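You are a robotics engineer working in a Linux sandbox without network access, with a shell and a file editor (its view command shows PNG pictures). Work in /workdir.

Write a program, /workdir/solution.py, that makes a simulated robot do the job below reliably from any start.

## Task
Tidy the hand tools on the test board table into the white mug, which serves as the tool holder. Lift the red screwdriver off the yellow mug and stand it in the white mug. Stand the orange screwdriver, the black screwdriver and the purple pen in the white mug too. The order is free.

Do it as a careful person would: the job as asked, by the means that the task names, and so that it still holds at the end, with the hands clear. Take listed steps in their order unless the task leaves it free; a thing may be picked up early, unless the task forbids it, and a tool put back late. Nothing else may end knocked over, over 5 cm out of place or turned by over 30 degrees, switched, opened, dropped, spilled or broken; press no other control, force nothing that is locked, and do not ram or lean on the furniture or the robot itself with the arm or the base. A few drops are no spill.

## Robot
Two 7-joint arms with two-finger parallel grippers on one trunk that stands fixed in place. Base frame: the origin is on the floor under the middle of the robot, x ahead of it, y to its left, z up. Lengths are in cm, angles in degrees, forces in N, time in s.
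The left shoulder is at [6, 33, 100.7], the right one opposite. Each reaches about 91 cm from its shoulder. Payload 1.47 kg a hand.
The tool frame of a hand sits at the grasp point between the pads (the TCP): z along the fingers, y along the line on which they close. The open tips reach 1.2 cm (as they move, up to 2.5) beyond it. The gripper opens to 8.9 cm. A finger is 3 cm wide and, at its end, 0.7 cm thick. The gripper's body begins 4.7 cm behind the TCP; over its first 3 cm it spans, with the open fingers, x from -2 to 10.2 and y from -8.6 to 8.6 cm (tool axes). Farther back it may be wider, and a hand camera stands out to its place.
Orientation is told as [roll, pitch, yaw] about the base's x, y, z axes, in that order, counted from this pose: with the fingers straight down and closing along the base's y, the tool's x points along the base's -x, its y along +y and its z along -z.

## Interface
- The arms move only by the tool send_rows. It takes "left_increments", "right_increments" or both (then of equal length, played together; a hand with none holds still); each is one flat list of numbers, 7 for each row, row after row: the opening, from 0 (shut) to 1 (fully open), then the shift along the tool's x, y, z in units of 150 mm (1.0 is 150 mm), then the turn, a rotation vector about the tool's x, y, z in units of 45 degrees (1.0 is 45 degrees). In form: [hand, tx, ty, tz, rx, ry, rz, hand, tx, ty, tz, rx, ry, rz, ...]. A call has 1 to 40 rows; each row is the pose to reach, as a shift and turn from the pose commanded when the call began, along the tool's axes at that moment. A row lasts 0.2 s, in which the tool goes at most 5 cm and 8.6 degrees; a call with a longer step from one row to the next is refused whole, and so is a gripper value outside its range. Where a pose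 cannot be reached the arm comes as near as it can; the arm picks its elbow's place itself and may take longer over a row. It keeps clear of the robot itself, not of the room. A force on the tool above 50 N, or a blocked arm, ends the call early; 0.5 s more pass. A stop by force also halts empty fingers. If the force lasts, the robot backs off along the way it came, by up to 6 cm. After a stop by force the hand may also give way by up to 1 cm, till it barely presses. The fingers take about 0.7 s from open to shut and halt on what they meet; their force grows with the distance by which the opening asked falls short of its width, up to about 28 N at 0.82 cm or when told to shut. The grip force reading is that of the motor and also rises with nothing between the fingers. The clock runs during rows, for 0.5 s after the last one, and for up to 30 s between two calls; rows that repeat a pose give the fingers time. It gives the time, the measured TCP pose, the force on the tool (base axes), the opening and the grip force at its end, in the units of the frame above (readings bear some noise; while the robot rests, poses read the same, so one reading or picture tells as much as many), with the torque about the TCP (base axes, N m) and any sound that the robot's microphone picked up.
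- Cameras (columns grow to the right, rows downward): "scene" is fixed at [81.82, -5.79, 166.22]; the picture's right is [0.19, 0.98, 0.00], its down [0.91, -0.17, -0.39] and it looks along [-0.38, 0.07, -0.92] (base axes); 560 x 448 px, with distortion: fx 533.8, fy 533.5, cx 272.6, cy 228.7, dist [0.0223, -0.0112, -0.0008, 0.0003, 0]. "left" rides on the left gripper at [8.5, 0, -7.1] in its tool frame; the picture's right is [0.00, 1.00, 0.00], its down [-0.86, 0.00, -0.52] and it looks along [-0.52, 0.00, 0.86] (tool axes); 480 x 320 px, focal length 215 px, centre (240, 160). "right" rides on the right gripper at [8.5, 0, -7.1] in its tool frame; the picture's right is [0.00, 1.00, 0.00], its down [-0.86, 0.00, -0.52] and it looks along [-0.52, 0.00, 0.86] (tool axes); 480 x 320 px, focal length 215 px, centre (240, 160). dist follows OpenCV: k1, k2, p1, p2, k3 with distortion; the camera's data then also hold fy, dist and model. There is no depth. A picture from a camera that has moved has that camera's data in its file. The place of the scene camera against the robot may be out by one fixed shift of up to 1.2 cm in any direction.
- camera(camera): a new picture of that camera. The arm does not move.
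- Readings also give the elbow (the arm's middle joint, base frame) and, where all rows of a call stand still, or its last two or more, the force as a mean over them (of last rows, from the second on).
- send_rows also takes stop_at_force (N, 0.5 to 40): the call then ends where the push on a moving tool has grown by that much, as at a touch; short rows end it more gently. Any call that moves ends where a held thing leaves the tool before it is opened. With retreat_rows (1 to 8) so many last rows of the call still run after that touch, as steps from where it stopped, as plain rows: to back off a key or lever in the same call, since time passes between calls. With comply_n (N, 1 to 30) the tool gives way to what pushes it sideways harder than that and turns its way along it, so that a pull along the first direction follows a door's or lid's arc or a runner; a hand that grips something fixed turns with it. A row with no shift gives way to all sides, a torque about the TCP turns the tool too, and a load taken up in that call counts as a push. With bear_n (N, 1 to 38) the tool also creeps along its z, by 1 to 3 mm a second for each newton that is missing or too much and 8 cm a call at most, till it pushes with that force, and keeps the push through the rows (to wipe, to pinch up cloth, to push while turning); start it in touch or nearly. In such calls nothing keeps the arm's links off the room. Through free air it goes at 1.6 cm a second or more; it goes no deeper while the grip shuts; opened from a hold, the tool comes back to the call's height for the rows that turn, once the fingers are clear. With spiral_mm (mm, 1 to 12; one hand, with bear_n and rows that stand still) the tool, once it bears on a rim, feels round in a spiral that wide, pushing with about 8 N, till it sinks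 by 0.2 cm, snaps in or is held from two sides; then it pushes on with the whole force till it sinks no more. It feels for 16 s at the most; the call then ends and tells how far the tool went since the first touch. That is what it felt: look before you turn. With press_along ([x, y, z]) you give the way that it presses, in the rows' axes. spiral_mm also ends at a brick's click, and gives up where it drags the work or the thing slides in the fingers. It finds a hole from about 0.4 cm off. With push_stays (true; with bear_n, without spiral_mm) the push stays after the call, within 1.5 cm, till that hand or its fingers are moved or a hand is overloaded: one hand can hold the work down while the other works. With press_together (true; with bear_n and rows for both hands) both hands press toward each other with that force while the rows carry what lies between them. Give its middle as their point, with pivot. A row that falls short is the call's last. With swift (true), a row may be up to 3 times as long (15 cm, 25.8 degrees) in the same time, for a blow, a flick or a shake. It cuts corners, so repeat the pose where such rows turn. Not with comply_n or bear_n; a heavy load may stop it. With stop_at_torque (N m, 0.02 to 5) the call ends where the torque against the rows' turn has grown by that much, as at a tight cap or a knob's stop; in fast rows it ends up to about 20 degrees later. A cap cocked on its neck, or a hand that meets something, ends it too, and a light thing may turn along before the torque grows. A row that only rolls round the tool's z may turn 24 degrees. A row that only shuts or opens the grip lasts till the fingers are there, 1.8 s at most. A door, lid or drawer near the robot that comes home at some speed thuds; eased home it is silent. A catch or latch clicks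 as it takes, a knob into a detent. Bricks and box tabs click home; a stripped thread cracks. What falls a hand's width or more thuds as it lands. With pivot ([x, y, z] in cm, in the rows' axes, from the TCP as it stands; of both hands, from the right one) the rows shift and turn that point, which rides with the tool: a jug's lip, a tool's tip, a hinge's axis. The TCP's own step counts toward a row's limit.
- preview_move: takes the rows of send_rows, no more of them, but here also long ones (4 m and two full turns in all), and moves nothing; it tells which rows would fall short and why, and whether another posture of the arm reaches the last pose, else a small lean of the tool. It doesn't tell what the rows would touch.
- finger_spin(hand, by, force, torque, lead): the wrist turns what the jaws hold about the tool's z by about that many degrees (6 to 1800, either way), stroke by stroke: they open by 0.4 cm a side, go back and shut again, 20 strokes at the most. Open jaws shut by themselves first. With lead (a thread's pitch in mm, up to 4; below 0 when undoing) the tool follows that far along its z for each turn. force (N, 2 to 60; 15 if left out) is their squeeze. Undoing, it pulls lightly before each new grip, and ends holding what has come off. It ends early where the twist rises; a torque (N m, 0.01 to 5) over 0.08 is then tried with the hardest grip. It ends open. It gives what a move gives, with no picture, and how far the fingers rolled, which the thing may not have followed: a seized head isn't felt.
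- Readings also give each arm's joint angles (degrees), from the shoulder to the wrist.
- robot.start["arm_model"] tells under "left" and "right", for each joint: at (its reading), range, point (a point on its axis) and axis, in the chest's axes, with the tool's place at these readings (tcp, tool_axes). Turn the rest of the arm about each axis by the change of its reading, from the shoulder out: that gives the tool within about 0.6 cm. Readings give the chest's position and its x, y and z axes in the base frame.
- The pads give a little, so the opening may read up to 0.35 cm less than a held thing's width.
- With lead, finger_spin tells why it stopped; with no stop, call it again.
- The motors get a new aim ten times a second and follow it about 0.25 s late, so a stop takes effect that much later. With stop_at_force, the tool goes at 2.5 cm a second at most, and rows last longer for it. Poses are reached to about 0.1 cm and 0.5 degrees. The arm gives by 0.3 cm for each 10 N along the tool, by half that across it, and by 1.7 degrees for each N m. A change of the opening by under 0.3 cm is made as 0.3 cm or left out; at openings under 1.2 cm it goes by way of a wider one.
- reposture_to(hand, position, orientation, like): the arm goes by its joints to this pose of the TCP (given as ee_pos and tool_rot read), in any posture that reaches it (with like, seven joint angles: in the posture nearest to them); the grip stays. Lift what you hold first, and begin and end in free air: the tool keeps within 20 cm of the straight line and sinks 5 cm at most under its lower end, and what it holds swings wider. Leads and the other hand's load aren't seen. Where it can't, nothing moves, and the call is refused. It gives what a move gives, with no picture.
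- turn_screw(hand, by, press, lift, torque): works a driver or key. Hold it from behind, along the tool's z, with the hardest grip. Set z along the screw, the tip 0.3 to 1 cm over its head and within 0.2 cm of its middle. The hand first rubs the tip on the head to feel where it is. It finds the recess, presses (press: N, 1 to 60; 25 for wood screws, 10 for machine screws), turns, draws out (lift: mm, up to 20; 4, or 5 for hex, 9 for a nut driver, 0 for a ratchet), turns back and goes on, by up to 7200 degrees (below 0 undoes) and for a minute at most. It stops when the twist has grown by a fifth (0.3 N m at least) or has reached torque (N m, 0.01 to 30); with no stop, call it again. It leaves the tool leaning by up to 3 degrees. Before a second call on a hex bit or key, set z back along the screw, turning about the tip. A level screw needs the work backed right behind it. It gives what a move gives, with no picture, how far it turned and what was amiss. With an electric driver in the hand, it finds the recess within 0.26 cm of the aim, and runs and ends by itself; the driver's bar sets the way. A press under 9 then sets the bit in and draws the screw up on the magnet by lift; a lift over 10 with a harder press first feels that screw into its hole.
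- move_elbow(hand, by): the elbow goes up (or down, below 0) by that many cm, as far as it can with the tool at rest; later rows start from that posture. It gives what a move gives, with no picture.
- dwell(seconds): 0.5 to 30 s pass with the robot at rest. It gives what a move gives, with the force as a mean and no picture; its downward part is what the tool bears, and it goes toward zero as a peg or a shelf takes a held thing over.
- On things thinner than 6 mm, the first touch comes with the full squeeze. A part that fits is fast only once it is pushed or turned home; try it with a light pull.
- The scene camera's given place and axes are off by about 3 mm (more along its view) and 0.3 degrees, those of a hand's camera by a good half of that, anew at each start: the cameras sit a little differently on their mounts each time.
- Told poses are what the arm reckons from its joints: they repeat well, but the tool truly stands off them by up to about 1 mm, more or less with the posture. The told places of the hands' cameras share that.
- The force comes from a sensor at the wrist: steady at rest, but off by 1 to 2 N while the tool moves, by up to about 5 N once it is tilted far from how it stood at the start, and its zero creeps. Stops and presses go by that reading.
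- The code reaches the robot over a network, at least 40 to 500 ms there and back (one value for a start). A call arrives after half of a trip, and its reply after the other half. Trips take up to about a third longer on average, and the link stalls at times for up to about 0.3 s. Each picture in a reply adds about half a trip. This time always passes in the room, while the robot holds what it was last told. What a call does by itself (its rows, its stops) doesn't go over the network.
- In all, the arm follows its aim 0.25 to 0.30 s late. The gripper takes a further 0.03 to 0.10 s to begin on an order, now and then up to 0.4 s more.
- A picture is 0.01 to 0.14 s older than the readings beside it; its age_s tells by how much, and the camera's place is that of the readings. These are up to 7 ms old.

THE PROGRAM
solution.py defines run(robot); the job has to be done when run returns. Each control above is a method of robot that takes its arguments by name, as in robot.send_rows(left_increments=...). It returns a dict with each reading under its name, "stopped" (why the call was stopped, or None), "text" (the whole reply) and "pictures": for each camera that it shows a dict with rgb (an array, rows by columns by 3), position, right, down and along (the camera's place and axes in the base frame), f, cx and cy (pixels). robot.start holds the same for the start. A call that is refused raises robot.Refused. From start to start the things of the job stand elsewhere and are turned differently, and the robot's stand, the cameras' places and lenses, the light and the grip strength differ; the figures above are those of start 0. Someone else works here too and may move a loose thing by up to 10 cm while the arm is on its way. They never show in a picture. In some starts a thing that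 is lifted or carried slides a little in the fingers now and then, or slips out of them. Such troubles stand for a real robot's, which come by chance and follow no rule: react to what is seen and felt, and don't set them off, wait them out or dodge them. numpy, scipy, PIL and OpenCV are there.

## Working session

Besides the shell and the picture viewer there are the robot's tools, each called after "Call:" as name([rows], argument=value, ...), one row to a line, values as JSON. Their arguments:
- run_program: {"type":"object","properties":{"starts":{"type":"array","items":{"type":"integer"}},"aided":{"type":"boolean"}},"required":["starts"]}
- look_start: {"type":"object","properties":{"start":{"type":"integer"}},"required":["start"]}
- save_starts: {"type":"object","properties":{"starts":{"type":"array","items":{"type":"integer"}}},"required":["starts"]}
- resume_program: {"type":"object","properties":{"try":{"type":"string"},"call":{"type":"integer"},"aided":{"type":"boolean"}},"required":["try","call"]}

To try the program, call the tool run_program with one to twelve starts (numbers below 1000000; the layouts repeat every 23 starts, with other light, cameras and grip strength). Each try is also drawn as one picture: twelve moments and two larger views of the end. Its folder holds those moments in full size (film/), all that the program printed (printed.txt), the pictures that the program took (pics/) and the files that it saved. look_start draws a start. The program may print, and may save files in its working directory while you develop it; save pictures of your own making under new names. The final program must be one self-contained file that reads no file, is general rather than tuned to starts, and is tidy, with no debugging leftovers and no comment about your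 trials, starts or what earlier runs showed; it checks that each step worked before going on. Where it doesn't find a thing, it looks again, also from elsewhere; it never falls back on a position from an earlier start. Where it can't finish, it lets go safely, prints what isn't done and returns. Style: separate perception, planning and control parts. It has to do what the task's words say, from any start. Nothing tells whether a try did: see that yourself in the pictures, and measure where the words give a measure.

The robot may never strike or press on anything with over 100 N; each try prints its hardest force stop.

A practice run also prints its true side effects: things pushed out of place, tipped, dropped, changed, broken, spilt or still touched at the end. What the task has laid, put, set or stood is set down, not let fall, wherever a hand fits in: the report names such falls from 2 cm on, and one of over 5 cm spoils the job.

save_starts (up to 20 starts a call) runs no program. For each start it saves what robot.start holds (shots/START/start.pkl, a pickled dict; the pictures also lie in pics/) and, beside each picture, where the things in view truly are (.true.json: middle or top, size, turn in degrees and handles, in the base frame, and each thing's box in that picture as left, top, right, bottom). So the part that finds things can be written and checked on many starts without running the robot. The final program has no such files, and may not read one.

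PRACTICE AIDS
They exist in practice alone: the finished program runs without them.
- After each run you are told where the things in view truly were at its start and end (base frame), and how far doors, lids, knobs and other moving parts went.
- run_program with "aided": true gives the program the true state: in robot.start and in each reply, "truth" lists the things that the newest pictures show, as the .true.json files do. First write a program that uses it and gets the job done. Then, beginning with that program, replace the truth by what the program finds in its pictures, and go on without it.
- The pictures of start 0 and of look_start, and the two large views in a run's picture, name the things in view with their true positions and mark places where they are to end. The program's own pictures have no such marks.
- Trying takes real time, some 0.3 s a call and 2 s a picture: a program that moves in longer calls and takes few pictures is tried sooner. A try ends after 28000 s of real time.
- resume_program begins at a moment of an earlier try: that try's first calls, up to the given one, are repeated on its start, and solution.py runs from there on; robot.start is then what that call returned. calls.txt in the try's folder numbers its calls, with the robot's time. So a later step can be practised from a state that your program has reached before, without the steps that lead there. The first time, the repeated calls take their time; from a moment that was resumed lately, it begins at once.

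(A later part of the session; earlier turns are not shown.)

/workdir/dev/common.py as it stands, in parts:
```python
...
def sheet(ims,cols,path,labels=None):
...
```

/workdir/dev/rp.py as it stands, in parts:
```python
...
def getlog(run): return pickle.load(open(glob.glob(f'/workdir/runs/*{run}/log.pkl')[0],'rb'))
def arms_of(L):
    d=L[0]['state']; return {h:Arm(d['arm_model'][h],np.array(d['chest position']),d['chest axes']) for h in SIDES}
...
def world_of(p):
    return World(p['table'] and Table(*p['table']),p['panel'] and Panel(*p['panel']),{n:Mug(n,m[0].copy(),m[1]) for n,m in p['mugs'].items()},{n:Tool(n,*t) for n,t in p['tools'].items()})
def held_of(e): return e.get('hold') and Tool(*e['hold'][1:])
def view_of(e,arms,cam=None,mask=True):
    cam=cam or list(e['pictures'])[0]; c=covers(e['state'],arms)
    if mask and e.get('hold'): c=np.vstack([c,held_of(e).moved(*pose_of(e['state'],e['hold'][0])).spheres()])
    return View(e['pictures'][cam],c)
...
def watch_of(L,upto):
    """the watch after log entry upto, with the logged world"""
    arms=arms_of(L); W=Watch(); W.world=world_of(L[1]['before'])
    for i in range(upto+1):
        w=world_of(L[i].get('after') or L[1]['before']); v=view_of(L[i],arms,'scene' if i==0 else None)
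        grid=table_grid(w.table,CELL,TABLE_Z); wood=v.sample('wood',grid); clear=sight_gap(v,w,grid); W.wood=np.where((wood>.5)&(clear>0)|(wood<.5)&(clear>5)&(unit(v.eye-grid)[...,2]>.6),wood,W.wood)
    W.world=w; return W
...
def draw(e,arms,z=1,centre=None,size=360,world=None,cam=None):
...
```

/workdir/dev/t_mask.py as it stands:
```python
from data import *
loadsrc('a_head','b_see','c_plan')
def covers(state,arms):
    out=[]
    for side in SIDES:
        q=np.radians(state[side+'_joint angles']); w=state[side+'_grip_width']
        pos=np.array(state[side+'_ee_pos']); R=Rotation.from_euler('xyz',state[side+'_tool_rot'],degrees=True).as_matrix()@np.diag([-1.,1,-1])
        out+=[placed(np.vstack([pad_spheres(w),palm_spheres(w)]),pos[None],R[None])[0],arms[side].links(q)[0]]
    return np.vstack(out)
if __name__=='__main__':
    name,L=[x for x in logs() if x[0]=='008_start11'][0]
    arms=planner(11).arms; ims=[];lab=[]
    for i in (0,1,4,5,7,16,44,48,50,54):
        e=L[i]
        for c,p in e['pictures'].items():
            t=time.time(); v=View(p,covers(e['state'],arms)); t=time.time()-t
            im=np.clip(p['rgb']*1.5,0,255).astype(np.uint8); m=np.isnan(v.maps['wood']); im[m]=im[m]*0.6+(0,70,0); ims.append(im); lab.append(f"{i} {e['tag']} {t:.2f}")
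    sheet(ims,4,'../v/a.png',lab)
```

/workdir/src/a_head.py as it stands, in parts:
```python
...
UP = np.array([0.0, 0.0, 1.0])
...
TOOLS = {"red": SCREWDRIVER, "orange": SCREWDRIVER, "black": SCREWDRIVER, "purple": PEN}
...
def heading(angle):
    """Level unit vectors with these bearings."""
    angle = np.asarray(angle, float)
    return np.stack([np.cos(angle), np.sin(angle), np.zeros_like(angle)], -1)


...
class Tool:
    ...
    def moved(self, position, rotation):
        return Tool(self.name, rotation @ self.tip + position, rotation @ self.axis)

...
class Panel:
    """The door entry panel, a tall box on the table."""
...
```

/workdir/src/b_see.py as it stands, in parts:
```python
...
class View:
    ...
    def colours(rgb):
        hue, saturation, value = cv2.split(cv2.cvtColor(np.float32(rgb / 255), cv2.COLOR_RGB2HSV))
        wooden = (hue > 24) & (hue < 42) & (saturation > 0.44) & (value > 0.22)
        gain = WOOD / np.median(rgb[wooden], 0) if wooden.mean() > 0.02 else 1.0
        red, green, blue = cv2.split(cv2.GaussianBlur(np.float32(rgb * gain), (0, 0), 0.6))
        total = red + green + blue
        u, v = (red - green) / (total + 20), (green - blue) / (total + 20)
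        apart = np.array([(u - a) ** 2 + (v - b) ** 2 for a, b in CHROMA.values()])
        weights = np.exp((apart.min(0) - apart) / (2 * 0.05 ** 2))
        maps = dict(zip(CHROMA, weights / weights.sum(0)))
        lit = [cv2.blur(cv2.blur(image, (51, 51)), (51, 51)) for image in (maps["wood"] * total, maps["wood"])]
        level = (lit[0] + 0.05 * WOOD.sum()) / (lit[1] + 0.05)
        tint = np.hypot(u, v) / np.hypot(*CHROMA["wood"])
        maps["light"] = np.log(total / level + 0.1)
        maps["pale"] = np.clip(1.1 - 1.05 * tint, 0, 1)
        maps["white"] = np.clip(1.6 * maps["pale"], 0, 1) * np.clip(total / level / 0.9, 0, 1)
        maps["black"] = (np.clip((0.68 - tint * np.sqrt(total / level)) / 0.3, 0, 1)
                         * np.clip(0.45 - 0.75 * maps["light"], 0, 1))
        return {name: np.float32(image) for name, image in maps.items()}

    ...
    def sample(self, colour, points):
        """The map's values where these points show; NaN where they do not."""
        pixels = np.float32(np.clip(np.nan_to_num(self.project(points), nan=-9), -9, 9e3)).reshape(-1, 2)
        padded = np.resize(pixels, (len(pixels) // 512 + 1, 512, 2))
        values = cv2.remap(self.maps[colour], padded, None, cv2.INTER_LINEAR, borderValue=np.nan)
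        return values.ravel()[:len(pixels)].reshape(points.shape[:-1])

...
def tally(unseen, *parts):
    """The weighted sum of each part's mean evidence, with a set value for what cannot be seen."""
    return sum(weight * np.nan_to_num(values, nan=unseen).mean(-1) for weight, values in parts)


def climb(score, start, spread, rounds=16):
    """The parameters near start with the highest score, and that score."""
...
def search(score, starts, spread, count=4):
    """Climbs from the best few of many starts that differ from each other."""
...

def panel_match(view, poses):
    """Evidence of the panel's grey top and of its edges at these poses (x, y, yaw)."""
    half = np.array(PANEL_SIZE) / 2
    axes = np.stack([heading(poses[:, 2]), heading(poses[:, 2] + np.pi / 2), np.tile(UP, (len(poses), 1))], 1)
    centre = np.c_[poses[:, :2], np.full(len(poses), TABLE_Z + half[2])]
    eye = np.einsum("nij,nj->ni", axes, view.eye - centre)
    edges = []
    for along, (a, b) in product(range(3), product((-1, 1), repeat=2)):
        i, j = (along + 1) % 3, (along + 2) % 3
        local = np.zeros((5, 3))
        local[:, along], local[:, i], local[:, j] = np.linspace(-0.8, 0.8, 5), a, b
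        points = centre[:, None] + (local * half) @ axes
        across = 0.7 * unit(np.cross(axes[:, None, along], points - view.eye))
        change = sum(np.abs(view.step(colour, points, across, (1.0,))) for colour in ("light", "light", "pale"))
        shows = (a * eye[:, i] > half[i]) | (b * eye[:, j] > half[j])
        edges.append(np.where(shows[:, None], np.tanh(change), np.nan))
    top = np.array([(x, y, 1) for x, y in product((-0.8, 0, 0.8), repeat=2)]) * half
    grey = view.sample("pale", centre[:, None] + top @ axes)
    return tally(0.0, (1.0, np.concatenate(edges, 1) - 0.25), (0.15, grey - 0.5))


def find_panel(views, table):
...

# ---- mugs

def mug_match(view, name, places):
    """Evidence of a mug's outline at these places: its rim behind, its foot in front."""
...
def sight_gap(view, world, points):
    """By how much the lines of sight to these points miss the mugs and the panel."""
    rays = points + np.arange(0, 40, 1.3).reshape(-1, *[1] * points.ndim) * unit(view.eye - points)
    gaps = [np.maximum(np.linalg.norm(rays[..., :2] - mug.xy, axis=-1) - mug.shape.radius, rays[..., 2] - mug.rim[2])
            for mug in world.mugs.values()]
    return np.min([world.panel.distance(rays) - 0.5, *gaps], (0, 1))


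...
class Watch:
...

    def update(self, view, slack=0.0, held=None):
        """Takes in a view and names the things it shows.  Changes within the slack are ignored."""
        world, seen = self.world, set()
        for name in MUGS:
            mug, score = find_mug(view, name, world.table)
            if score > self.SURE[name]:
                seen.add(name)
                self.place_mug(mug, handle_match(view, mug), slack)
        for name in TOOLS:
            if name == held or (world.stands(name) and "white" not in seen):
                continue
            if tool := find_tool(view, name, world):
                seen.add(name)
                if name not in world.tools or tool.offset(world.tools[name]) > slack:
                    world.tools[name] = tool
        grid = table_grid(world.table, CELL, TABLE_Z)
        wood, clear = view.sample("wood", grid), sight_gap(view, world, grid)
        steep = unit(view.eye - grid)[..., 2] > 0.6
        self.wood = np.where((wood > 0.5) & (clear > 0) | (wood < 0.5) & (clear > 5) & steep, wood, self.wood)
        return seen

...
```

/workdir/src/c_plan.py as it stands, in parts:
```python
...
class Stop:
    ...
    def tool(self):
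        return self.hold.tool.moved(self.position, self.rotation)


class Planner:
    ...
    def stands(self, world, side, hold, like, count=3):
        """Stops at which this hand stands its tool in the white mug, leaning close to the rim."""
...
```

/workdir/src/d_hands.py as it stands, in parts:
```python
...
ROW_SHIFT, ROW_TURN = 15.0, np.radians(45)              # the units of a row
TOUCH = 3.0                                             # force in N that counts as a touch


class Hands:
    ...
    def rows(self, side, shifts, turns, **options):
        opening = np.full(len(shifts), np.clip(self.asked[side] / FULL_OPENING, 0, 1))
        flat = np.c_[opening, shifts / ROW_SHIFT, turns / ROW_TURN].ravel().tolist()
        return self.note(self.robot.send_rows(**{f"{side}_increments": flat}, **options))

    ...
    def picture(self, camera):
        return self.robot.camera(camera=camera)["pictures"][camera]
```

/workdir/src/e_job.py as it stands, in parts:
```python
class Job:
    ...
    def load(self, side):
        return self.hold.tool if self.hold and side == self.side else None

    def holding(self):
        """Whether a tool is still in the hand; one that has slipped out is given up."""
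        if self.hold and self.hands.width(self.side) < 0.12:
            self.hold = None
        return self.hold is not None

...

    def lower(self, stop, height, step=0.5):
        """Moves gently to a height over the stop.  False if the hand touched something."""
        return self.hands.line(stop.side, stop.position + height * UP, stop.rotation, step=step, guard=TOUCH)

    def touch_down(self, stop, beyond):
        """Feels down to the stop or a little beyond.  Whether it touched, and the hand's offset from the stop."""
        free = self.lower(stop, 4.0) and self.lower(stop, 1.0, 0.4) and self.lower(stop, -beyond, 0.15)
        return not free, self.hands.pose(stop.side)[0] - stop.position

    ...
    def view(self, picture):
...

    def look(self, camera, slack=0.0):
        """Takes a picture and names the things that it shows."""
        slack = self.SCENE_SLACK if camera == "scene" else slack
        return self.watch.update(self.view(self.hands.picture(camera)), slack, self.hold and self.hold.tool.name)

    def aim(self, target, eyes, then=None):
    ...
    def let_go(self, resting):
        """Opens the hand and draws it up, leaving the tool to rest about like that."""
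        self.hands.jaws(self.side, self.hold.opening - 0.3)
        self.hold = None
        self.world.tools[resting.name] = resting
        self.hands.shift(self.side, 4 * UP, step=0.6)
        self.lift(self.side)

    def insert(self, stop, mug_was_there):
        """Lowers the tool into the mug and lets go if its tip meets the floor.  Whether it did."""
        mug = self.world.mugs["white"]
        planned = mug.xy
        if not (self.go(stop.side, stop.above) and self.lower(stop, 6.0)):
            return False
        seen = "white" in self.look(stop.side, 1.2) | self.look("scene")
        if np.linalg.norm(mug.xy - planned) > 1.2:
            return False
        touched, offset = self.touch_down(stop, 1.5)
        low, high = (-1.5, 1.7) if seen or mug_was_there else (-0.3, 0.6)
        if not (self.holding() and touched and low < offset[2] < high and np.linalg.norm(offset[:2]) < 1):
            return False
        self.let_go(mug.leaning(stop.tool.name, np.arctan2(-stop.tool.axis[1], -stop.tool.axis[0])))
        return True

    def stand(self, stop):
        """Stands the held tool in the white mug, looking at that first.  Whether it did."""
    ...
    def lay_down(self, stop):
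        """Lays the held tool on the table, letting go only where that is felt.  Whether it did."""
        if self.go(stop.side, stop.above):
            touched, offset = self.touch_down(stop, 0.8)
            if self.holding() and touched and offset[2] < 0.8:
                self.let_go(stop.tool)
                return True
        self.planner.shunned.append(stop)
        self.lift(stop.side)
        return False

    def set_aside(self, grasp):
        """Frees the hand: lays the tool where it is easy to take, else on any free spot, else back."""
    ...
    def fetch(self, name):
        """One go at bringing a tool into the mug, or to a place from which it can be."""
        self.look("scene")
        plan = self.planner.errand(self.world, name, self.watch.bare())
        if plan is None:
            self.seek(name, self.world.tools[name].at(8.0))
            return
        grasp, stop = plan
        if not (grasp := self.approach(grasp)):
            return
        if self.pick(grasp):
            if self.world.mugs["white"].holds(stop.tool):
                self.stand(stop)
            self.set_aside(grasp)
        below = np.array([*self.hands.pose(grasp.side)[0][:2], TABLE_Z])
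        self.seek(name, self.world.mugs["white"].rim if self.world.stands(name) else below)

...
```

Call:
resume_program(try="010_start113", call=55)

```text
start 113: the program ran to its end; ended at 124 s after 10 calls; force stops 0; side effects: terminal screwdriver is still touched; picture: runs/011_start113/film.png
truly, at the start (base frame, cm): terminal screwdriver middle [34.1, -23.9, 82.7], turned 0.0 degrees; mug middle [48.9, -39.3, 78.5], turned 150.0 degrees; terminal screwdriver middle [34.0, -34.5, 73.9], turned 0.0 degrees; terminal screwdriver middle [33.0, -40.5, 73.9], turned 0.0 degrees; pen middle [34.1, -46.0, 73.4], turned 0.0 degrees; door entry panel middle [43.4, -8.8, 86.6], turned -88.0 degrees; circuit board middle [48.2, -52.6, 73.6], turned 82.0 degrees; mug middle [34.0, -22.0, 77.6], turned 90.0 degrees; relay middle [61.2, -42.7, 74.7], turned 10.0 degrees; system test board one key middle [75.8, -15.0, 92.2], slid to -0.0 (shut 0.0, open 0.2); system test board four key middle [75.3, -15.0, 88.8], slid to -0.0 (shut 0.0, open 0.2); system test board two key middle [75.8, -19.2, 92.2], slid to -0.0 (shut 0.0, open 0.2); antistatic bag middle [63.5, -3.4, 73.8]; system test board five key middle [75.3, -19.2, 88.8], slid to -0.0 (shut 0.0, open 0.2); system test board seven key middle [74.8, -15.0, 85.5], slid to -0.0 (shut 0.0, open 0.2); system test board three key middle [75.8, -23.4, 92.2], slid to -0.0 (shut 0.0, open 0.2)
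truly, at the end (base frame, cm): terminal screwdriver middle [50.6, -39.9, 80.0], turned -103.0 degrees; mug middle [48.9, -39.4, 78.5], turned 150.0 degrees; terminal screwdriver middle [64.0, -21.9, 73.8], turned 60.0 degrees; terminal screwdriver middle [33.0, -40.5, 73.9], turned 0.0 degrees; pen middle [34.1, -46.0, 73.4], turned 0.0 degrees; system test board hash key middle [74.3, -23.4, 82.1], slid to -0.0 (shut 0.0, open 0.2); system test board zero key middle [74.3, -19.2, 82.1], slid to -0.0 (shut 0.0, open 0.2); system test board nine key middle [74.8, -23.4, 85.5], slid to -0.0 (shut 0.0, open 0.2); relay middle [61.2, -42.7, 74.7], turned 10.0 degrees; system test board eight key middle [74.8, -19.2, 85.5], slid to -0.0 (shut 0.0, open 0.2); system test board star key middle [74.3, -15.0, 82.1], slid to -0.0 (shut 0.0, open 0.2); system test board six key middle [75.3, -23.4, 88.8], slid to -0.0 (shut 0.0, open 0.2); system test board seven key middle [74.8, -15.0, 85.5], slid to -0.0 (shut 0.0, open 0.2); system test board five key middle [75.3, -19.2, 88.8], slid to -0.0 (shut 0.0, open 0.2); system test board three key middle [75.8, -23.4, 92.2], slid to -0.0 (shut 0.0, open 0.2); system test board four key middle [75.3, -15.0, 88.8], slid to -0.0 (shut 0.0, open 0.2)
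truly, parts that move: system test board one key slides from 0 (shut) to 2 (open) mm: -0 at the start, -0 to -0 on the way, -0 at the end; system test board four key slides from 0 (shut) to 2 (open) mm: -0 at the start, -0 to -0 on the way, -0 at the end; system test board two key slides from 0 (shut) to 2 (open) mm: -0 at the start, -0 to -0 on the way, -0 at the end; system test board five key slides from 0 (shut) to 2 (open) mm: -0 at the start, -0 to -0 on the way, -0 at the end; system test board seven key slides from 0 (shut) to 2 (open) mm: -0 at the start, -0 to -0 on the way, -0 at the end; system test board three key slides from 0 (shut) to 2 (open) mm: -0 at the start, -0 to -0 on the way, -0 at the end; system test board six key slides from 0 (shut) to 2 (open) mm: -0 at the start, -0 to -0 on the way, -0 at the end; system test board nine key slides from 0 (shut) to 2 (open) mm: -0 at the start, -0 to -0 on the way, -0 at the end
[ 61.6  -26.22  78.29] [-0.1, -0.3, -0.3] 1.65
True -0.14 [-0.7, -1.1, 3.3] [0.38, -0.19, 0.02] 1.65
True -0.65 [0.3, -0.2, 2.7] [0.19, -0.17, -0.05] 1.65
True -1.1 [-0.2, -0.5, 1.9] [0.19, -0.12, 0.0] 1.65
True -1.43 [-0.5, -0.7, 3.5] [0.2, -0.03, 0.02] 1.65
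True -1.71 [-1.7, -0.3, 6.1] [0.1, -0.04, 0.04] 1.65
True -1.71 [-4.0, -1.0, 13.7] [0.09, 0.1, 0.04] 1.65
```

```bash
cd /workdir/dev; cat > t_bare.py <<'E'
from rp import *
ims=[];lab=[]
for run,i in (('010_start113',1),('010_start108',15),('010_start117',11),('009_start55',1),('010_start100',1),('010_start109',1)):
    L=getlog(run); arms=arms_of(L); e=L[i]; v=view_of(e,arms)
    light=np.nan_to_num(v.maps['light'])
    bh=cv2.morphologyEx(light,cv2.MORPH_BLACKHAT,np.ones((7,7),np.uint8))
    im=np.clip(e['pictures']['scene']['rgb']*1.3,0,255).astype(np.uint8); im2=im.copy()
    im2[~(v.maps['wood']>.5)]//=3
    im2[(v.maps['wood']>.5)&(bh>0.3)]=(0,255,255)
    ims+=[im2[100:]]; lab+=[run]
sheet(ims,3,'/workdir/v/a.png',lab)
E
python t_bare.py
cat > t_panel.py <<'E'
from rp import *
import time
for f in sorted(glob.glob('/workdir/runs/0[01][90]_*/log.pkl')):
    run=f.split('/')[-2]; L=getlog(run); arms=arms_of(L); out=[]
    for i,e in enumerate(L):
        if 'scene' not in e['pictures'] or i==0: continue
        w=world_of(e['before']); v=view_of(e,arms); t=time.time()
        p,s=find_panel([v],w.table); t=time.time()-t
        s0=panel_match(v,np.array([[*w.panel.xy,w.panel.yaw]]))[0]
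        d=np.linalg.norm(p.xy-w.panel.xy) if p else -1
        out.append(f'{s:.2f}/{s0:.2f}'+(f'!{d:.0f}' if d>2.5 else ''))
    print(run,round(t,1),' '.join(out))
E
python t_panel.py
```

```text
009_start46 0.6 0.50/0.41 0.49/0.40 0.49/0.38 0.25/0.20!3 0.36/0.29 0.50/0.40 0.49/0.38 0.49/0.40 0.49/0.38 0.35/0.29 0.50/0.41 0.48/0.38 0.48/0.39 0.48/0.39
009_start55 0.5 0.37/0.30!14 0.34/0.23!14 0.18/0.00!37 0.16/0.12!37 0.29/0.04!17 0.37/0.29!14 0.37/0.29!14 0.37/0.29!14 0.36/0.33!14 0.37/0.33!14 0.16/0.11!36 0.29/0.04!17 0.37/0.34!14 0.37/0.34 0.37/0.35 0.36/0.33!14 0.36/0.33!14 0.37/0.34!14 0.37/0.35 0.37/0.34 0.36/0.33!14 0.36/0.33!14 0.20/0.16 0.20/0.16 0.20/0.17 0.37/0.33!14 0.36/0.33!14 0.37/0.33!14 0.37/0.33!14 0.36/0.33!14
009_start57 0.6 0.32/0.29 0.35/0.31!3 0.35/0.30!3 0.35/0.30!3 0.35/0.30!3 0.29/0.15!15 0.35/0.30!3 0.35/0.30!3 0.35/0.30!3 0.29/0.11!15 0.34/0.30!3 0.34/0.30!3 0.35/0.30!3 0.35/0.30!3
009_start61 0.6 0.47/0.47 0.32/0.31 0.29/0.07!19 0.48/0.48 0.48/0.47 0.43/0.41 0.47/0.47 0.50/0.50 0.48/0.47 0.48/0.48
010_start100 0.6 0.36/0.34 0.36/0.34 0.28/0.27 0.37/0.35 0.24/0.21!26 0.37/0.35 0.23/0.21 0.37/0.36 0.37/0.35
010_start102 0.6 0.47/0.45 0.31/0.30 0.19/0.01!16 0.50/0.48 0.47/0.46 0.50/0.48 0.47/0.46 0.50/0.49 0.47/0.46
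010_start104 0.6 0.32/0.31 0.33/0.32 0.32/0.31 0.33/0.31 0.32/0.31 0.33/0.32 0.32/0.31 0.33/0.31 0.33/0.32
010_start108 0.4 0.16/0.00!18 0.26/0.11 0.25/0.10 0.26/0.11 0.26/0.11 0.26/0.11 0.26/0.11 0.26/0.11 0.26/0.11 0.26/0.11 0.26/0.11
010_start109 0.5 0.36/0.35 0.36/0.35 0.36/0.35 0.38/0.34 0.14/0.08!4 0.09/0.09!34 0.25/0.20 0.35/0.34 0.36/0.35 0.35/0.34 0.35/0.34
010_start111 0.7 0.30/0.19!20 0.36/0.31 0.36/0.32 0.35/0.31 0.36/0.31 0.36/0.31 0.36/0.31 0.37/0.31 0.36/0.32
010_start113 0.5 0.47/0.45 0.49/0.43 0.47/0.43 0.49/0.43 0.48/0.44 0.48/0.43 0.48/0.43 0.45/0.38 0.48/0.43 0.47/0.42 0.48/0.42 0.49/0.44
010_start117 0.5 0.44/0.40 0.48/0.43 0.47/0.42 0.27/0.00!24 0.47/0.43 0.21/0.10!27 0.47/0.43 0.48/0.42 0.25/0.00!27 0.47/0.43 0.47/0.41 0.46/0.42
```

View /workdir/v/a.png

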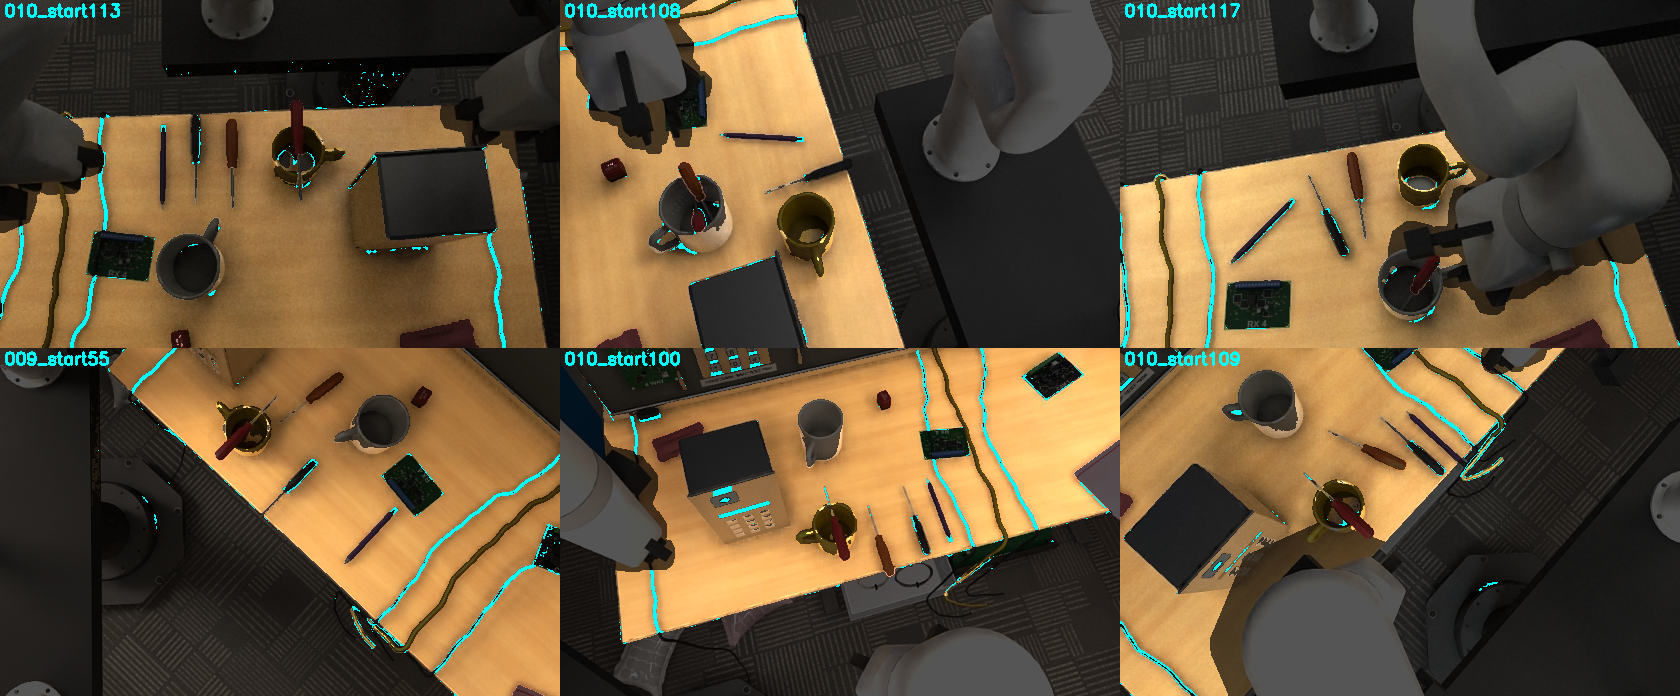

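```bash
cd /workdir; python - <<'E'
import re
p='src/b_see.py'; s=open(p).read()
s=s.replace('''        maps["pale"] = np.clip(1.1 - 1.05 * tint, 0, 1)
''','''        cables = cv2.morphologyEx(maps["light"], cv2.MORPH_BLACKHAT, np.ones((7, 7), np.uint8)) > 0.3
        maps["bare"] = maps["wood"] * ~cables
        maps["pale"] = np.clip(1.1 - 1.05 * tint, 0, 1)
''')
s=s.replace('''wood, clear = view.sample("wood", grid), sight_gap(view, world, grid)''','''wood, clear = view.sample("bare", grid), sight_gap(view, world, grid)''')
s=s.replace('def panel_match(view, poses):','def panel_match(view, poses, unseen=0.0):')
s=s.replace('''        edges.append(np.where(shows[:, None], np.tanh(change), np.nan))''','''        edges.append(np.where(shows[:, None], np.tanh(change), 0.25))''')
s=s.replace('''    return tally(0.0, (1.0, np.concatenate(edges, 1) - 0.25), (0.15, grey - 0.5))''','''    return tally(unseen, (1.0, np.concatenate(edges, 1) - 0.25), (0.15, grey - 0.5))''')
s=s.replace('''# ---- mugs
''','''def follow_panel(view, panel):
    """The panel as it was, unless the view clearly shows that it has been moved."""
    known = np.array([*panel.xy, panel.yaw])
    _, stayed = climb(lambda poses: panel_match(view, poses, unseen=0.5) - 0.03 * np.abs(poses - known).sum(1),
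                      known, (0.7, 0.7, 0.03), 6)
    starts = known + list(product(range(-12, 13), range(-12, 13), (-0.4, -0.2, 0, 0.2, 0.4)))
    pose, score = search(lambda poses: panel_match(view, poses), starts, (0.5, 0.5, 0.07), 2)
    return (Panel(pose[:2], pose[2]), score, stayed)


# ---- mugs
''')
open(p,'w').write(s)
E
cd dev; sed -i "s/v.sample('wood',grid)/v.sample('bare',grid)/" rp.py; cat > t_panel.py <<'E'
from rp import *
import time
rng=np.random.default_rng(0); rows=[]
for f in sorted(glob.glob('/workdir/runs/0[01][90]_*/log.pkl'))[int(sys.argv[1])::2]:
    run=f.split('/')[-2]; L=getlog(run); arms=arms_of(L); out=[]
    for i,e in enumerate(L):
        if i==0 or not e['before']['panel']: continue
        w=world_of(e['before']); v=view_of(e,arms); t=time.time()
        p,s,s0=follow_panel(v,w.panel); t=time.time()-t
        d=np.linalg.norm(p.xy-w.panel.xy)
        fake=Panel(w.panel.xy+rng.uniform(5,10)*heading(rng.uniform(0,7))[:2],w.panel.yaw)
        p2,s2,s02=follow_panel(v,fake); d2=np.linalg.norm(p2.xy-w.panel.xy)
        rows.append(('scene' in e['pictures'],s,s0,d,s2,s02,d2))
        if s-s0>0.03: print(run,i,list(e['pictures']),np.array(rows[-1][1:]),round(t,2),flush=True)
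np.save(f'/tmp/pan{sys.argv[1]}.npy',rows)
E
export OMP_NUM_THREADS=1; python t_panel.py 0 > /tmp/p0 & python t_panel.py 1 > /tmp/p1; wait; cat /tmp/p0 /tmp/p1 | head -40
python - <<'E'
import numpy as np
r=np.vstack([np.load(f'/tmp/pan{k}.npy') for k in (0,1)])
for sc in (1,0):
    a=r[r[:,0]==sc]
    for m,th in((0.05,.25),(0.1,.25),(0.1,.3),(0.15,.3)):
        f=(a[:,1]>np.maximum(th,a[:,2]+m))&(a[:,3]>2.5); g=(a[:,4]>np.maximum(th,a[:,5]+m))
        print(sc,len(a),m,th,'false',f.sum(),'found',(g&(a[:,6]<3)).sum(),'wrong',(g&(a[:,6]>=3)).sum())
E
```

```text
009_start46 1 ['scene'] [0.5  0.47 1.   0.5  0.07 0.99] 0.32
009_start46 6 ['scene'] [ 0.49  0.46  1.09  0.49 -0.13  1.09] 0.32
009_start46 8 ['scene'] [ 0.49  0.45  1.08  0.49 -0.    0.99] 0.32
009_start46 21 ['scene'] [0.5  0.46 1.09 0.5  0.19 1.09] 0.32
009_start46 23 ['scene'] [ 0.49  0.45  1.08  0.49 -0.07  1.09] 0.32
009_start46 28 ['scene'] [ 0.49  0.46  1.09  0.49 -0.03  1.09] 0.31
009_start46 30 ['scene'] [ 0.49  0.46  1.08  0.49 -0.04  1.07] 0.32
009_start46 34 ['scene'] [ 0.5   0.46  1.07  0.5  -0.06  1.07] 0.32
009_start46 35 ['scene'] [ 0.48  0.45  1.07  0.48 -0.02  1.06] 0.32
009_start46 39 ['scene'] [ 0.48  0.44  1.08  0.48 -0.05  1.09] 0.32
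009_start46 40 ['scene'] [0.48 0.44 1.06 0.48 0.12 1.09] 0.32
009_start57 6 ['scene'] [0.36 0.33 0.5  0.36 0.08 0.51] 0.32
009_start57 11 ['scene'] [0.35 0.32 0.49 0.35 0.18 0.49] 0.34
009_start57 12 ['scene'] [0.35 0.32 0.49 0.35 0.09 0.49] 0.34
009_start57 35 ['scene'] [ 0.35  0.32  0.49  0.34 -0.08  2.95] 0.33
010_start113 38 ['right'] [0.38 0.22 3.2  0.38 0.15 3.19] 0.28
010_start111 6 ['scene'] [0.36 0.33 0.34 0.35 0.13 0.36] 0.39
010_start111 8 ['scene'] [0.36 0.33 0.34 0.34 0.04 0.4 ] 0.38
010_start111 15 ['scene'] [ 0.37  0.33  0.36  0.36 -0.06  0.51] 0.38
010_start111 22 ['scene'] [0.36 0.32 0.43 0.34 0.08 0.31] 0.39
010_start111 29 ['scene'] [0.36 0.33 0.41 0.36 0.19 0.45] 0.4
010_start117 1 ['scene'] [0.44 0.4  0.75 0.44 0.16 0.76] 0.4
010_start117 6 ['scene'] [0.48 0.45 0.64 0.48 0.16 0.64] 0.39
010_start117 9 ['scene'] [0.47 0.44 0.7  0.47 0.1  0.71] 0.4
010_start117 22 ['scene'] [0.47 0.44 0.72 0.47 0.09 0.7 ] 0.42
010_start117 27 ['scene'] [0.48 0.45 0.72 0.48 0.12 0.75] 0.4
010_start117 34 ['scene'] [0.47 0.44 0.64 0.47 0.06 0.65] 0.39
010_start117 37 ['scene'] [0.47 0.44 0.73 0.47 0.13 0.73] 0.4
010_start117 39 ['scene'] [0.46 0.43 0.7  0.46 0.09 0.7 ] 0.4
1 150 0.05 0.25 false 0 found 115 wrong 2
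1 150 0.1 0.25 false 0 found 113 wrong 1
1 150 0.1 0.3 false 0 found 111 wrong 1
1 150 0.15 0.3 false 0 found 106 wrong 1
0 281 0.05 0.25 false 1 found 11 wrong 4
0 281 0.1 0.25 false 1 found 9 wrong 2
0 281 0.1 0.3 false 1 found 8 wrong 1
0 281 0.15 0.3 false 1 found 4 wrong 1
```

```bash
cd /workdir; python - <<'E'
p='src/b_see.py'; s=open(p).read()
s=s.replace('''    return (Panel(pose[:2], pose[2]), score, stayed)
''','''    return Panel(pose[:2], pose[2]) if score > max(0.28, stayed + 0.12) else panel
''')
s=s.replace('''    def update(self, view, slack=0.0, held=None):''','''    def update(self, view, slack=0.0, tools=TOOLS):''')
s=s.replace('''        for name in TOOLS:
            if name == held or (world.stands(name) and "white" not in seen):''','''        for name in tools:
            if world.stands(name) and "white" not in seen:''')
open(p,'w').write(s)

p='src/e_job.py'; s=open(p).read()
s=s.replace('''    def look(self, camera, slack=0.0):
        """Takes a picture and names the things that it shows."""
        slack = self.SCENE_SLACK if camera == "scene" else slack
        return self.watch.update(self.view(self.hands.picture(camera)), slack, self.hold and self.hold.tool.name)
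''','''    def look(self, camera, slack=0.0, tools=TOOLS):
        """Takes a picture and names the mugs and those of the tools that it shows."""
        view = self.view(self.hands.picture(camera))
        if camera == "scene":
            slack = self.SCENE_SLACK
            self.world.panel = follow_panel(view, self.world.panel)
        return self.watch.update(view, slack, [name for name in tools if not self.hold or name != self.hold.tool.name])
''')
s=s.replace('''seen = "white" in self.look(stop.side, 1.2) | self.look("scene")''','''seen = "white" in self.look(stop.side, 1.2, tools=()) | self.look("scene", tools=())''')
s=s.replace('''            touched, offset = self.touch_down(stop, 0.8)
            if self.holding() and touched and offset[2] < 0.8:
                self.let_go(stop.tool)
                return True
''','''            touched, offset = self.touch_down(stop, 0.8)
            if touched and 0.8 < offset[2] < 6:         # a tool that droops in the fingers turns level again
                self.lower(stop, 0.0, 0.2, guard=PRESS)
                offset = self.hands.pose(stop.side)[0] - stop.position
            if self.holding() and touched and offset[2] < 1.8:
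                self.let_go(stop.tool)
                return True
''')
s=s.replace('''    def lower(self, stop, height, step=0.5):''','''    def lower(self, stop, height, step=0.5, guard=TOUCH):''')
s=s.replace('step=step, guard=TOUCH)','step=step, guard=guard)')
s=s.replace('''                self.stand(stop)
            self.set_aside(grasp)''','''                self.stand(stop)
            else:
                self.lay_down(stop)
            self.set_aside(grasp)''')
open(p,'w').write(s)
p='src/d_hands.py'; s=open(p).read()
s=s.replace('''TOUCH = 3.0                                             # force in N that counts as a touch
''','''TOUCH, PRESS = 3.0, 9.0                                 # forces in N
''')
open(p,'w').write(s)
E
sed -n 60,140p runs/010_start117/trace.txt | cut -c1-220 | tail -22; cd dev; cat > /tmp/a.py <<'E'
import sys; sys.path.insert(0,'/workdir/dev')
from rp import *
L=getlog('010_start117'); arms=arms_of(L)
idx=(31,32,33,35,36,38)
ims=[draw(L[i],arms) for i in idx]
L=getlog('010_start104')
ims+=[draw(L[i],arms_of(L)) for i in (2,28)]+[L[28]['pictures']['right']['rgb']]
sheet(ims,3,'/workdir/v/a.png',list(idx)+['104 2','104 28','104 28'])
E
python /tmp/a.py
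```

```text
137 t308 fetch | look (scene) -> {oprwy} #29
137 t308 fetch | errand () -> (<purple right b35 c3.1 tip[ 46.5  -57.61  73.37] ax[ 0.61 -0.79  0.  ]> <purple right b35 c5.2 tip[ 56.32 -31.25  73.6 ] ax[-0.16 -0.16 -0.97]>) 
141 t322 approach | look (right) -> {p} #30
143 t330 approach | look (right) -> {p} #31
146 t338 pick | lower () -> False 
146 t338 pick | touch_down () -> (True [-0.03 -0.01 -0.08]) 
149 t344 fetch | pick () -> True w0.83
152 t347 stand | look (right) -> {borwy} #32 white>0.7 [ 55.15 -30.04]
157 t361 stand.insert | look (right) -> {} #33
158 t361 stand.insert | look (scene) -> {y} #34
161 t371 stand.insert | lower () -> False 
161 t371 stand.insert | touch_down () -> (True [-0.02 -0.03 -0.78]) 
161 t371 stand | insert (<purple right b35 c4.3 tip[ 55.45 -31.04  73.6 ] ax[-0.21 -0.09 -0.97]> False) -> False 
165 t378 stand | look (right) -> {borw} #35 white>0.9 [ 56.   -30.35]
170 t392 stand.insert | look (right) -> {y} #36
171 t392 stand.insert | look (scene) -> {y} #37
174 t402 stand.insert | lower () -> False 
174 t402 stand.insert | touch_down () -> (True [ 0.03 -0.03 -0.48]) 
177 t407 stand | insert (<purple right b35 c3.2 tip[ 55.95 -30.06  73.6 ] ax[ 0.04 -0.2  -0.98]> True) -> True 
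180 t410 seek | look (right) -> {oprw} #38 white>0.9 [ 55.09 -30.42]
183 t417  | look (scene) -> {oprwy} #39
```

View /workdir/v/a.png

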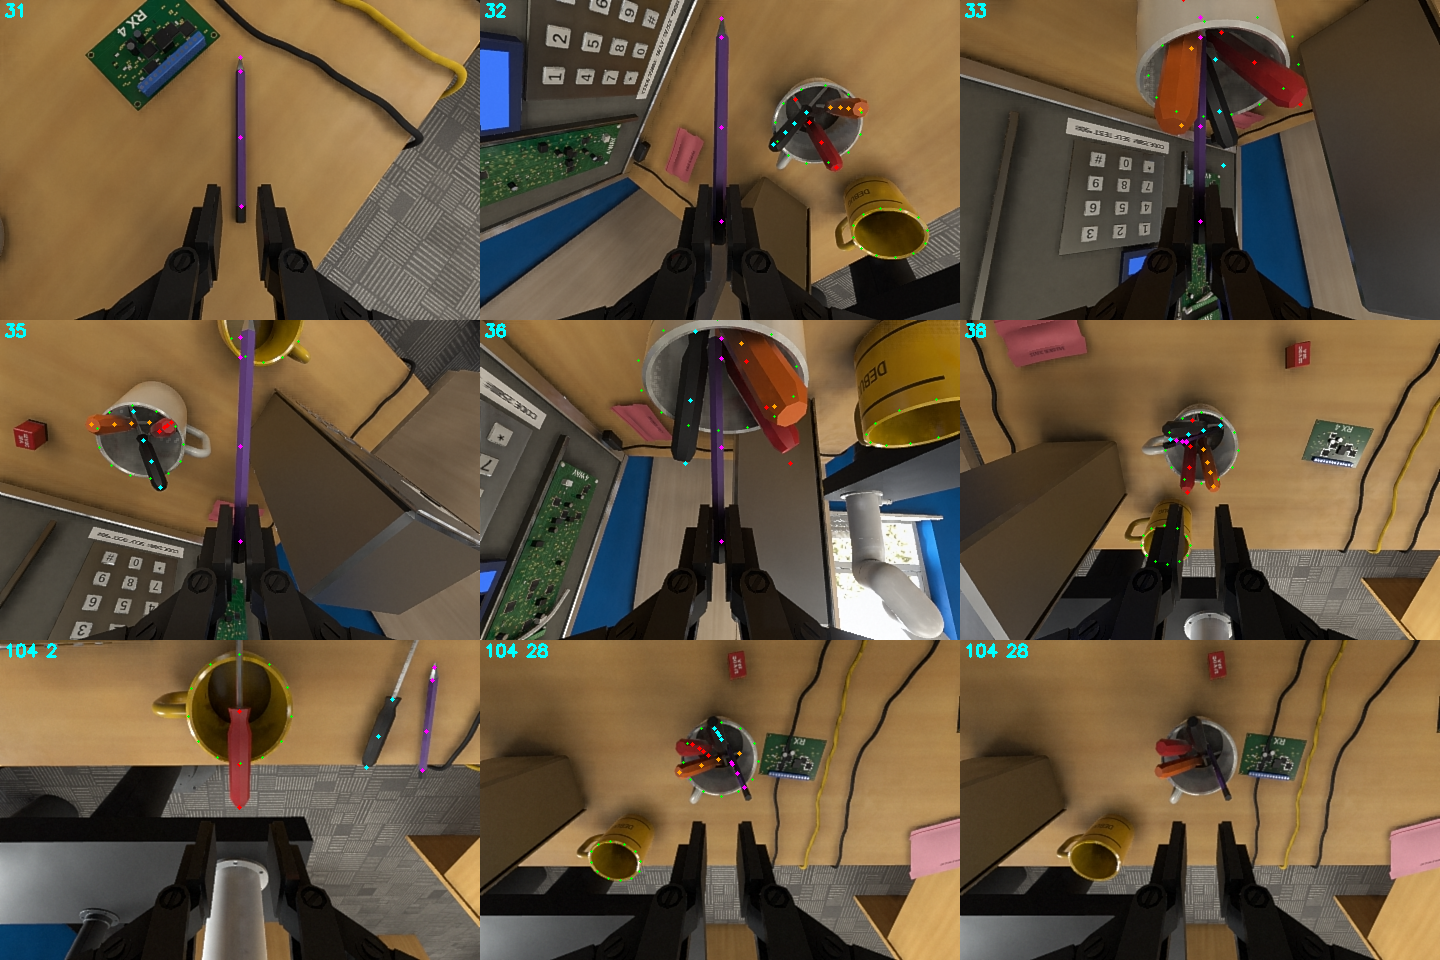

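```bash
cd /workdir/dev; cat > t_there.py <<'E'
from rp import *
rng=np.random.default_rng(0); ims=[];lab=[]
def local(v,xy):
    return climb(lambda p: mug_match(v,'white',p)-0.3*np.maximum(np.linalg.norm(p-xy,axis=1)-1.2,0),xy,(.6,.6),8)
def filled(v,mug):
    pts=np.array([mug.rim+r*heading(a)-d*UP for r in (1.5,3.3) for a in np.arange(12)*np.pi/6 for d in (0,3,6)])
    s=v.sample('wood',pts); return np.nanmean(s) if np.isfinite(s).any() else np.nan,np.isfinite(s).mean()
for f in sorted(glob.glob('/workdir/runs/0[01][90]_*/log.pkl')):
    run=f.split('/')[-2]; L=getlog(run); arms=arms_of(L)
    for i,e in enumerate(L):
        if not e['tag'].endswith('insert') or 'scene' in e['pictures']: continue
        w=world_of(e['before']); v=view_of(e,arms); m=w.mugs['white']; h=held_of(e)
        xy,s=local(v,m.xy)
        fk=[m.xy+d*heading(a)[:2] for d in (4,7,10) for a in np.arange(8)*np.pi/4]
        fs=[local(v,x)[1] for x in fk]
        print(run[9:],i,f"b{np.degrees(np.arctan2(h.axis[2],h.axis[0])):.0f}",'w' if 'white' in e['seen'] else '-',f'{s:.2f} d{np.linalg.norm(xy-m.xy):.1f} false {np.max(fs):.2f} {np.median(fs):.2f} wood %.2f vis %.2f'%filled(v,m))
        if s<0.25: ims.append(draw(e,arms)); lab.append(f'{run[9:]} {i} {s:.2f}')
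sheet(ims[:16],4,'/workdir/v/a.png',lab)
E
python t_there.py
```

```text
46 5 b35 w 0.39 d0.8 false 0.10 0.07 wood 0.01 vis 0.54
46 13 b45 - 0.30 d0.2 false 0.15 0.08 wood 0.06 vis 0.82
46 20 b35 - 0.21 d0.3 false 0.16 0.07 wood 0.07 vis 0.58
46 27 b45 - 0.16 d1.1 false 0.17 0.06 wood 0.05 vis 0.79
55 5 b35 - 0.26 d0.9 false 0.13 0.07 wood 0.09 vis 0.54
55 12 b25 - 0.30 d0.1 false 0.11 0.07 wood 0.02 vis 0.40
55 26 b45 w 0.36 d0.6 false 0.16 0.06 wood 0.11 vis 0.79
55 54 b45 - 0.30 d0.4 false 0.15 0.07 wood 0.09 vis 0.76
57 5 b0 - 0.17 d0.5 false 0.12 0.09 wood 0.01 vis 0.25
57 16 b35 - 0.22 d0.1 false 0.12 0.08 wood 0.08 vis 0.60
57 27 b44 - 0.22 d0.1 false 0.15 0.07 wood 0.16 vis 0.69
57 34 b35 - 0.25 d0.0 false 0.14 0.08 wood 0.04 vis 0.58
61 5 b25 - 0.20 d1.0 false 0.10 0.08 wood 0.04 vis 0.35
61 12 b35 - 0.24 d0.3 false 0.13 0.10 wood 0.12 vis 0.62
61 19 b45 - 0.20 d0.1 false 0.15 0.08 wood 0.08 vis 0.74
61 26 b25 - 0.24 d0.1 false 0.13 0.09 wood 0.44 vis 0.39
100 5 b35 w 0.35 d0.3 false 0.15 0.08 wood 0.05 vis 0.50
100 12 b25 w 0.41 d0.1 false 0.10 0.07 wood 0.11 vis 0.38
100 19 b25 w 0.35 d0.2 false 0.13 0.09 wood 0.06 vis 0.44
100 26 b45 w 0.43 d0.3 false 0.16 0.07 wood 0.12 vis 0.72
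102 5 b45 - 0.30 d0.3 false 0.13 0.07 wood 0.10 vis 0.75
102 12 b25 w 0.49 d0.1 false 0.12 0.07 wood 0.04 vis 0.43
102 19 b25 - 0.28 d0.2 false 0.12 0.09 wood 0.05 vis 0.35
102 26 b35 - 0.25 d0.2 false 0.14 0.06 wood 0.04 vis 0.62
104 5 b-0 - 0.12 d0.9 false 0.15 0.08 wood 0.01 vis 0.25
104 12 b166 - 0.13 d0.3 false 0.14 0.10 wood 0.02 vis 0.19
104 19 b-0 - 0.04 d0.3 false 0.14 0.09 wood 0.07 vis 0.28
104 26 b45 - 0.29 d0.1 false 0.16 0.07 wood 0.19 vis 0.83
108 5 b0 - 0.23 d0.6 false 0.13 0.09 wood 0.01 vis 0.28
108 12 b35 - 0.23 d0.2 false 0.11 0.09 wood 0.09 vis 0.54
108 23 b45 w 0.44 d0.4 false 0.12 0.08 wood 0.06 vis 0.78
108 34 b45 - 0.24 d0.2 false 0.14 0.08 wood 0.20 vis 0.78
109 5 b35 w 0.47 d0.5 false 0.10 0.08 wood 0.01 vis 0.54
109 12 b35 - 0.26 d0.2 false 0.14 0.08 wood 0.03 vis 0.50
109 19 b45 - 0.24 d0.3 false 0.16 0.07 wood 0.10 vis 0.82
109 26 b45 - 0.27 d0.6 false 0.13 0.07 wood 0.16 vis 0.78
111 5 b12 - 0.26 d1.0 false 0.11 0.08 wood 0.01 vis 0.25
111 12 b12 - 0.09 d1.1 false 0.14 0.09 wood 0.00 vis 0.25
111 19 b45 - 0.26 d0.1 false 0.18 0.08 wood 0.21 vis 0.75
111 26 b-180 - 0.10 d0.0 false 0.13 0.10 wood 0.19 vis 0.10
113 5 b0 - 0.26 d0.9 false 0.12 0.10 wood 0.34 vis 0.25
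113 16 b45 w 0.37 d0.3 false 0.14 0.08 wood 0.12 vis 0.75
113 27 b45 w 0.36 d0.1 false 0.13 0.08 wood 0.19 vis 0.69
113 38 b35 w 0.42 d0.1 false 0.16 0.08 wood 0.12 vis 0.64
117 5 b0 - 0.12 d1.2 false 0.11 0.09 wood 0.02 vis 0.25
117 8 b0 - 0.12 d1.2 false 0.15 0.09 wood 0.01 vis 0.29
117 19 b35 - 0.23 d0.2 false 0.12 0.09 wood 0.05 vis 0.58
117 26 b12 - 0.17 d1.0 false 0.14 0.08 wood 0.16 vis 0.26
117 33 b35 - 0.17 d1.2 false 0.15 0.06 wood 0.04 vis 0.62
117 36 b35 - 0.19 d0.6 false 0.15 0.08 wood 0.06 vis 0.62
```

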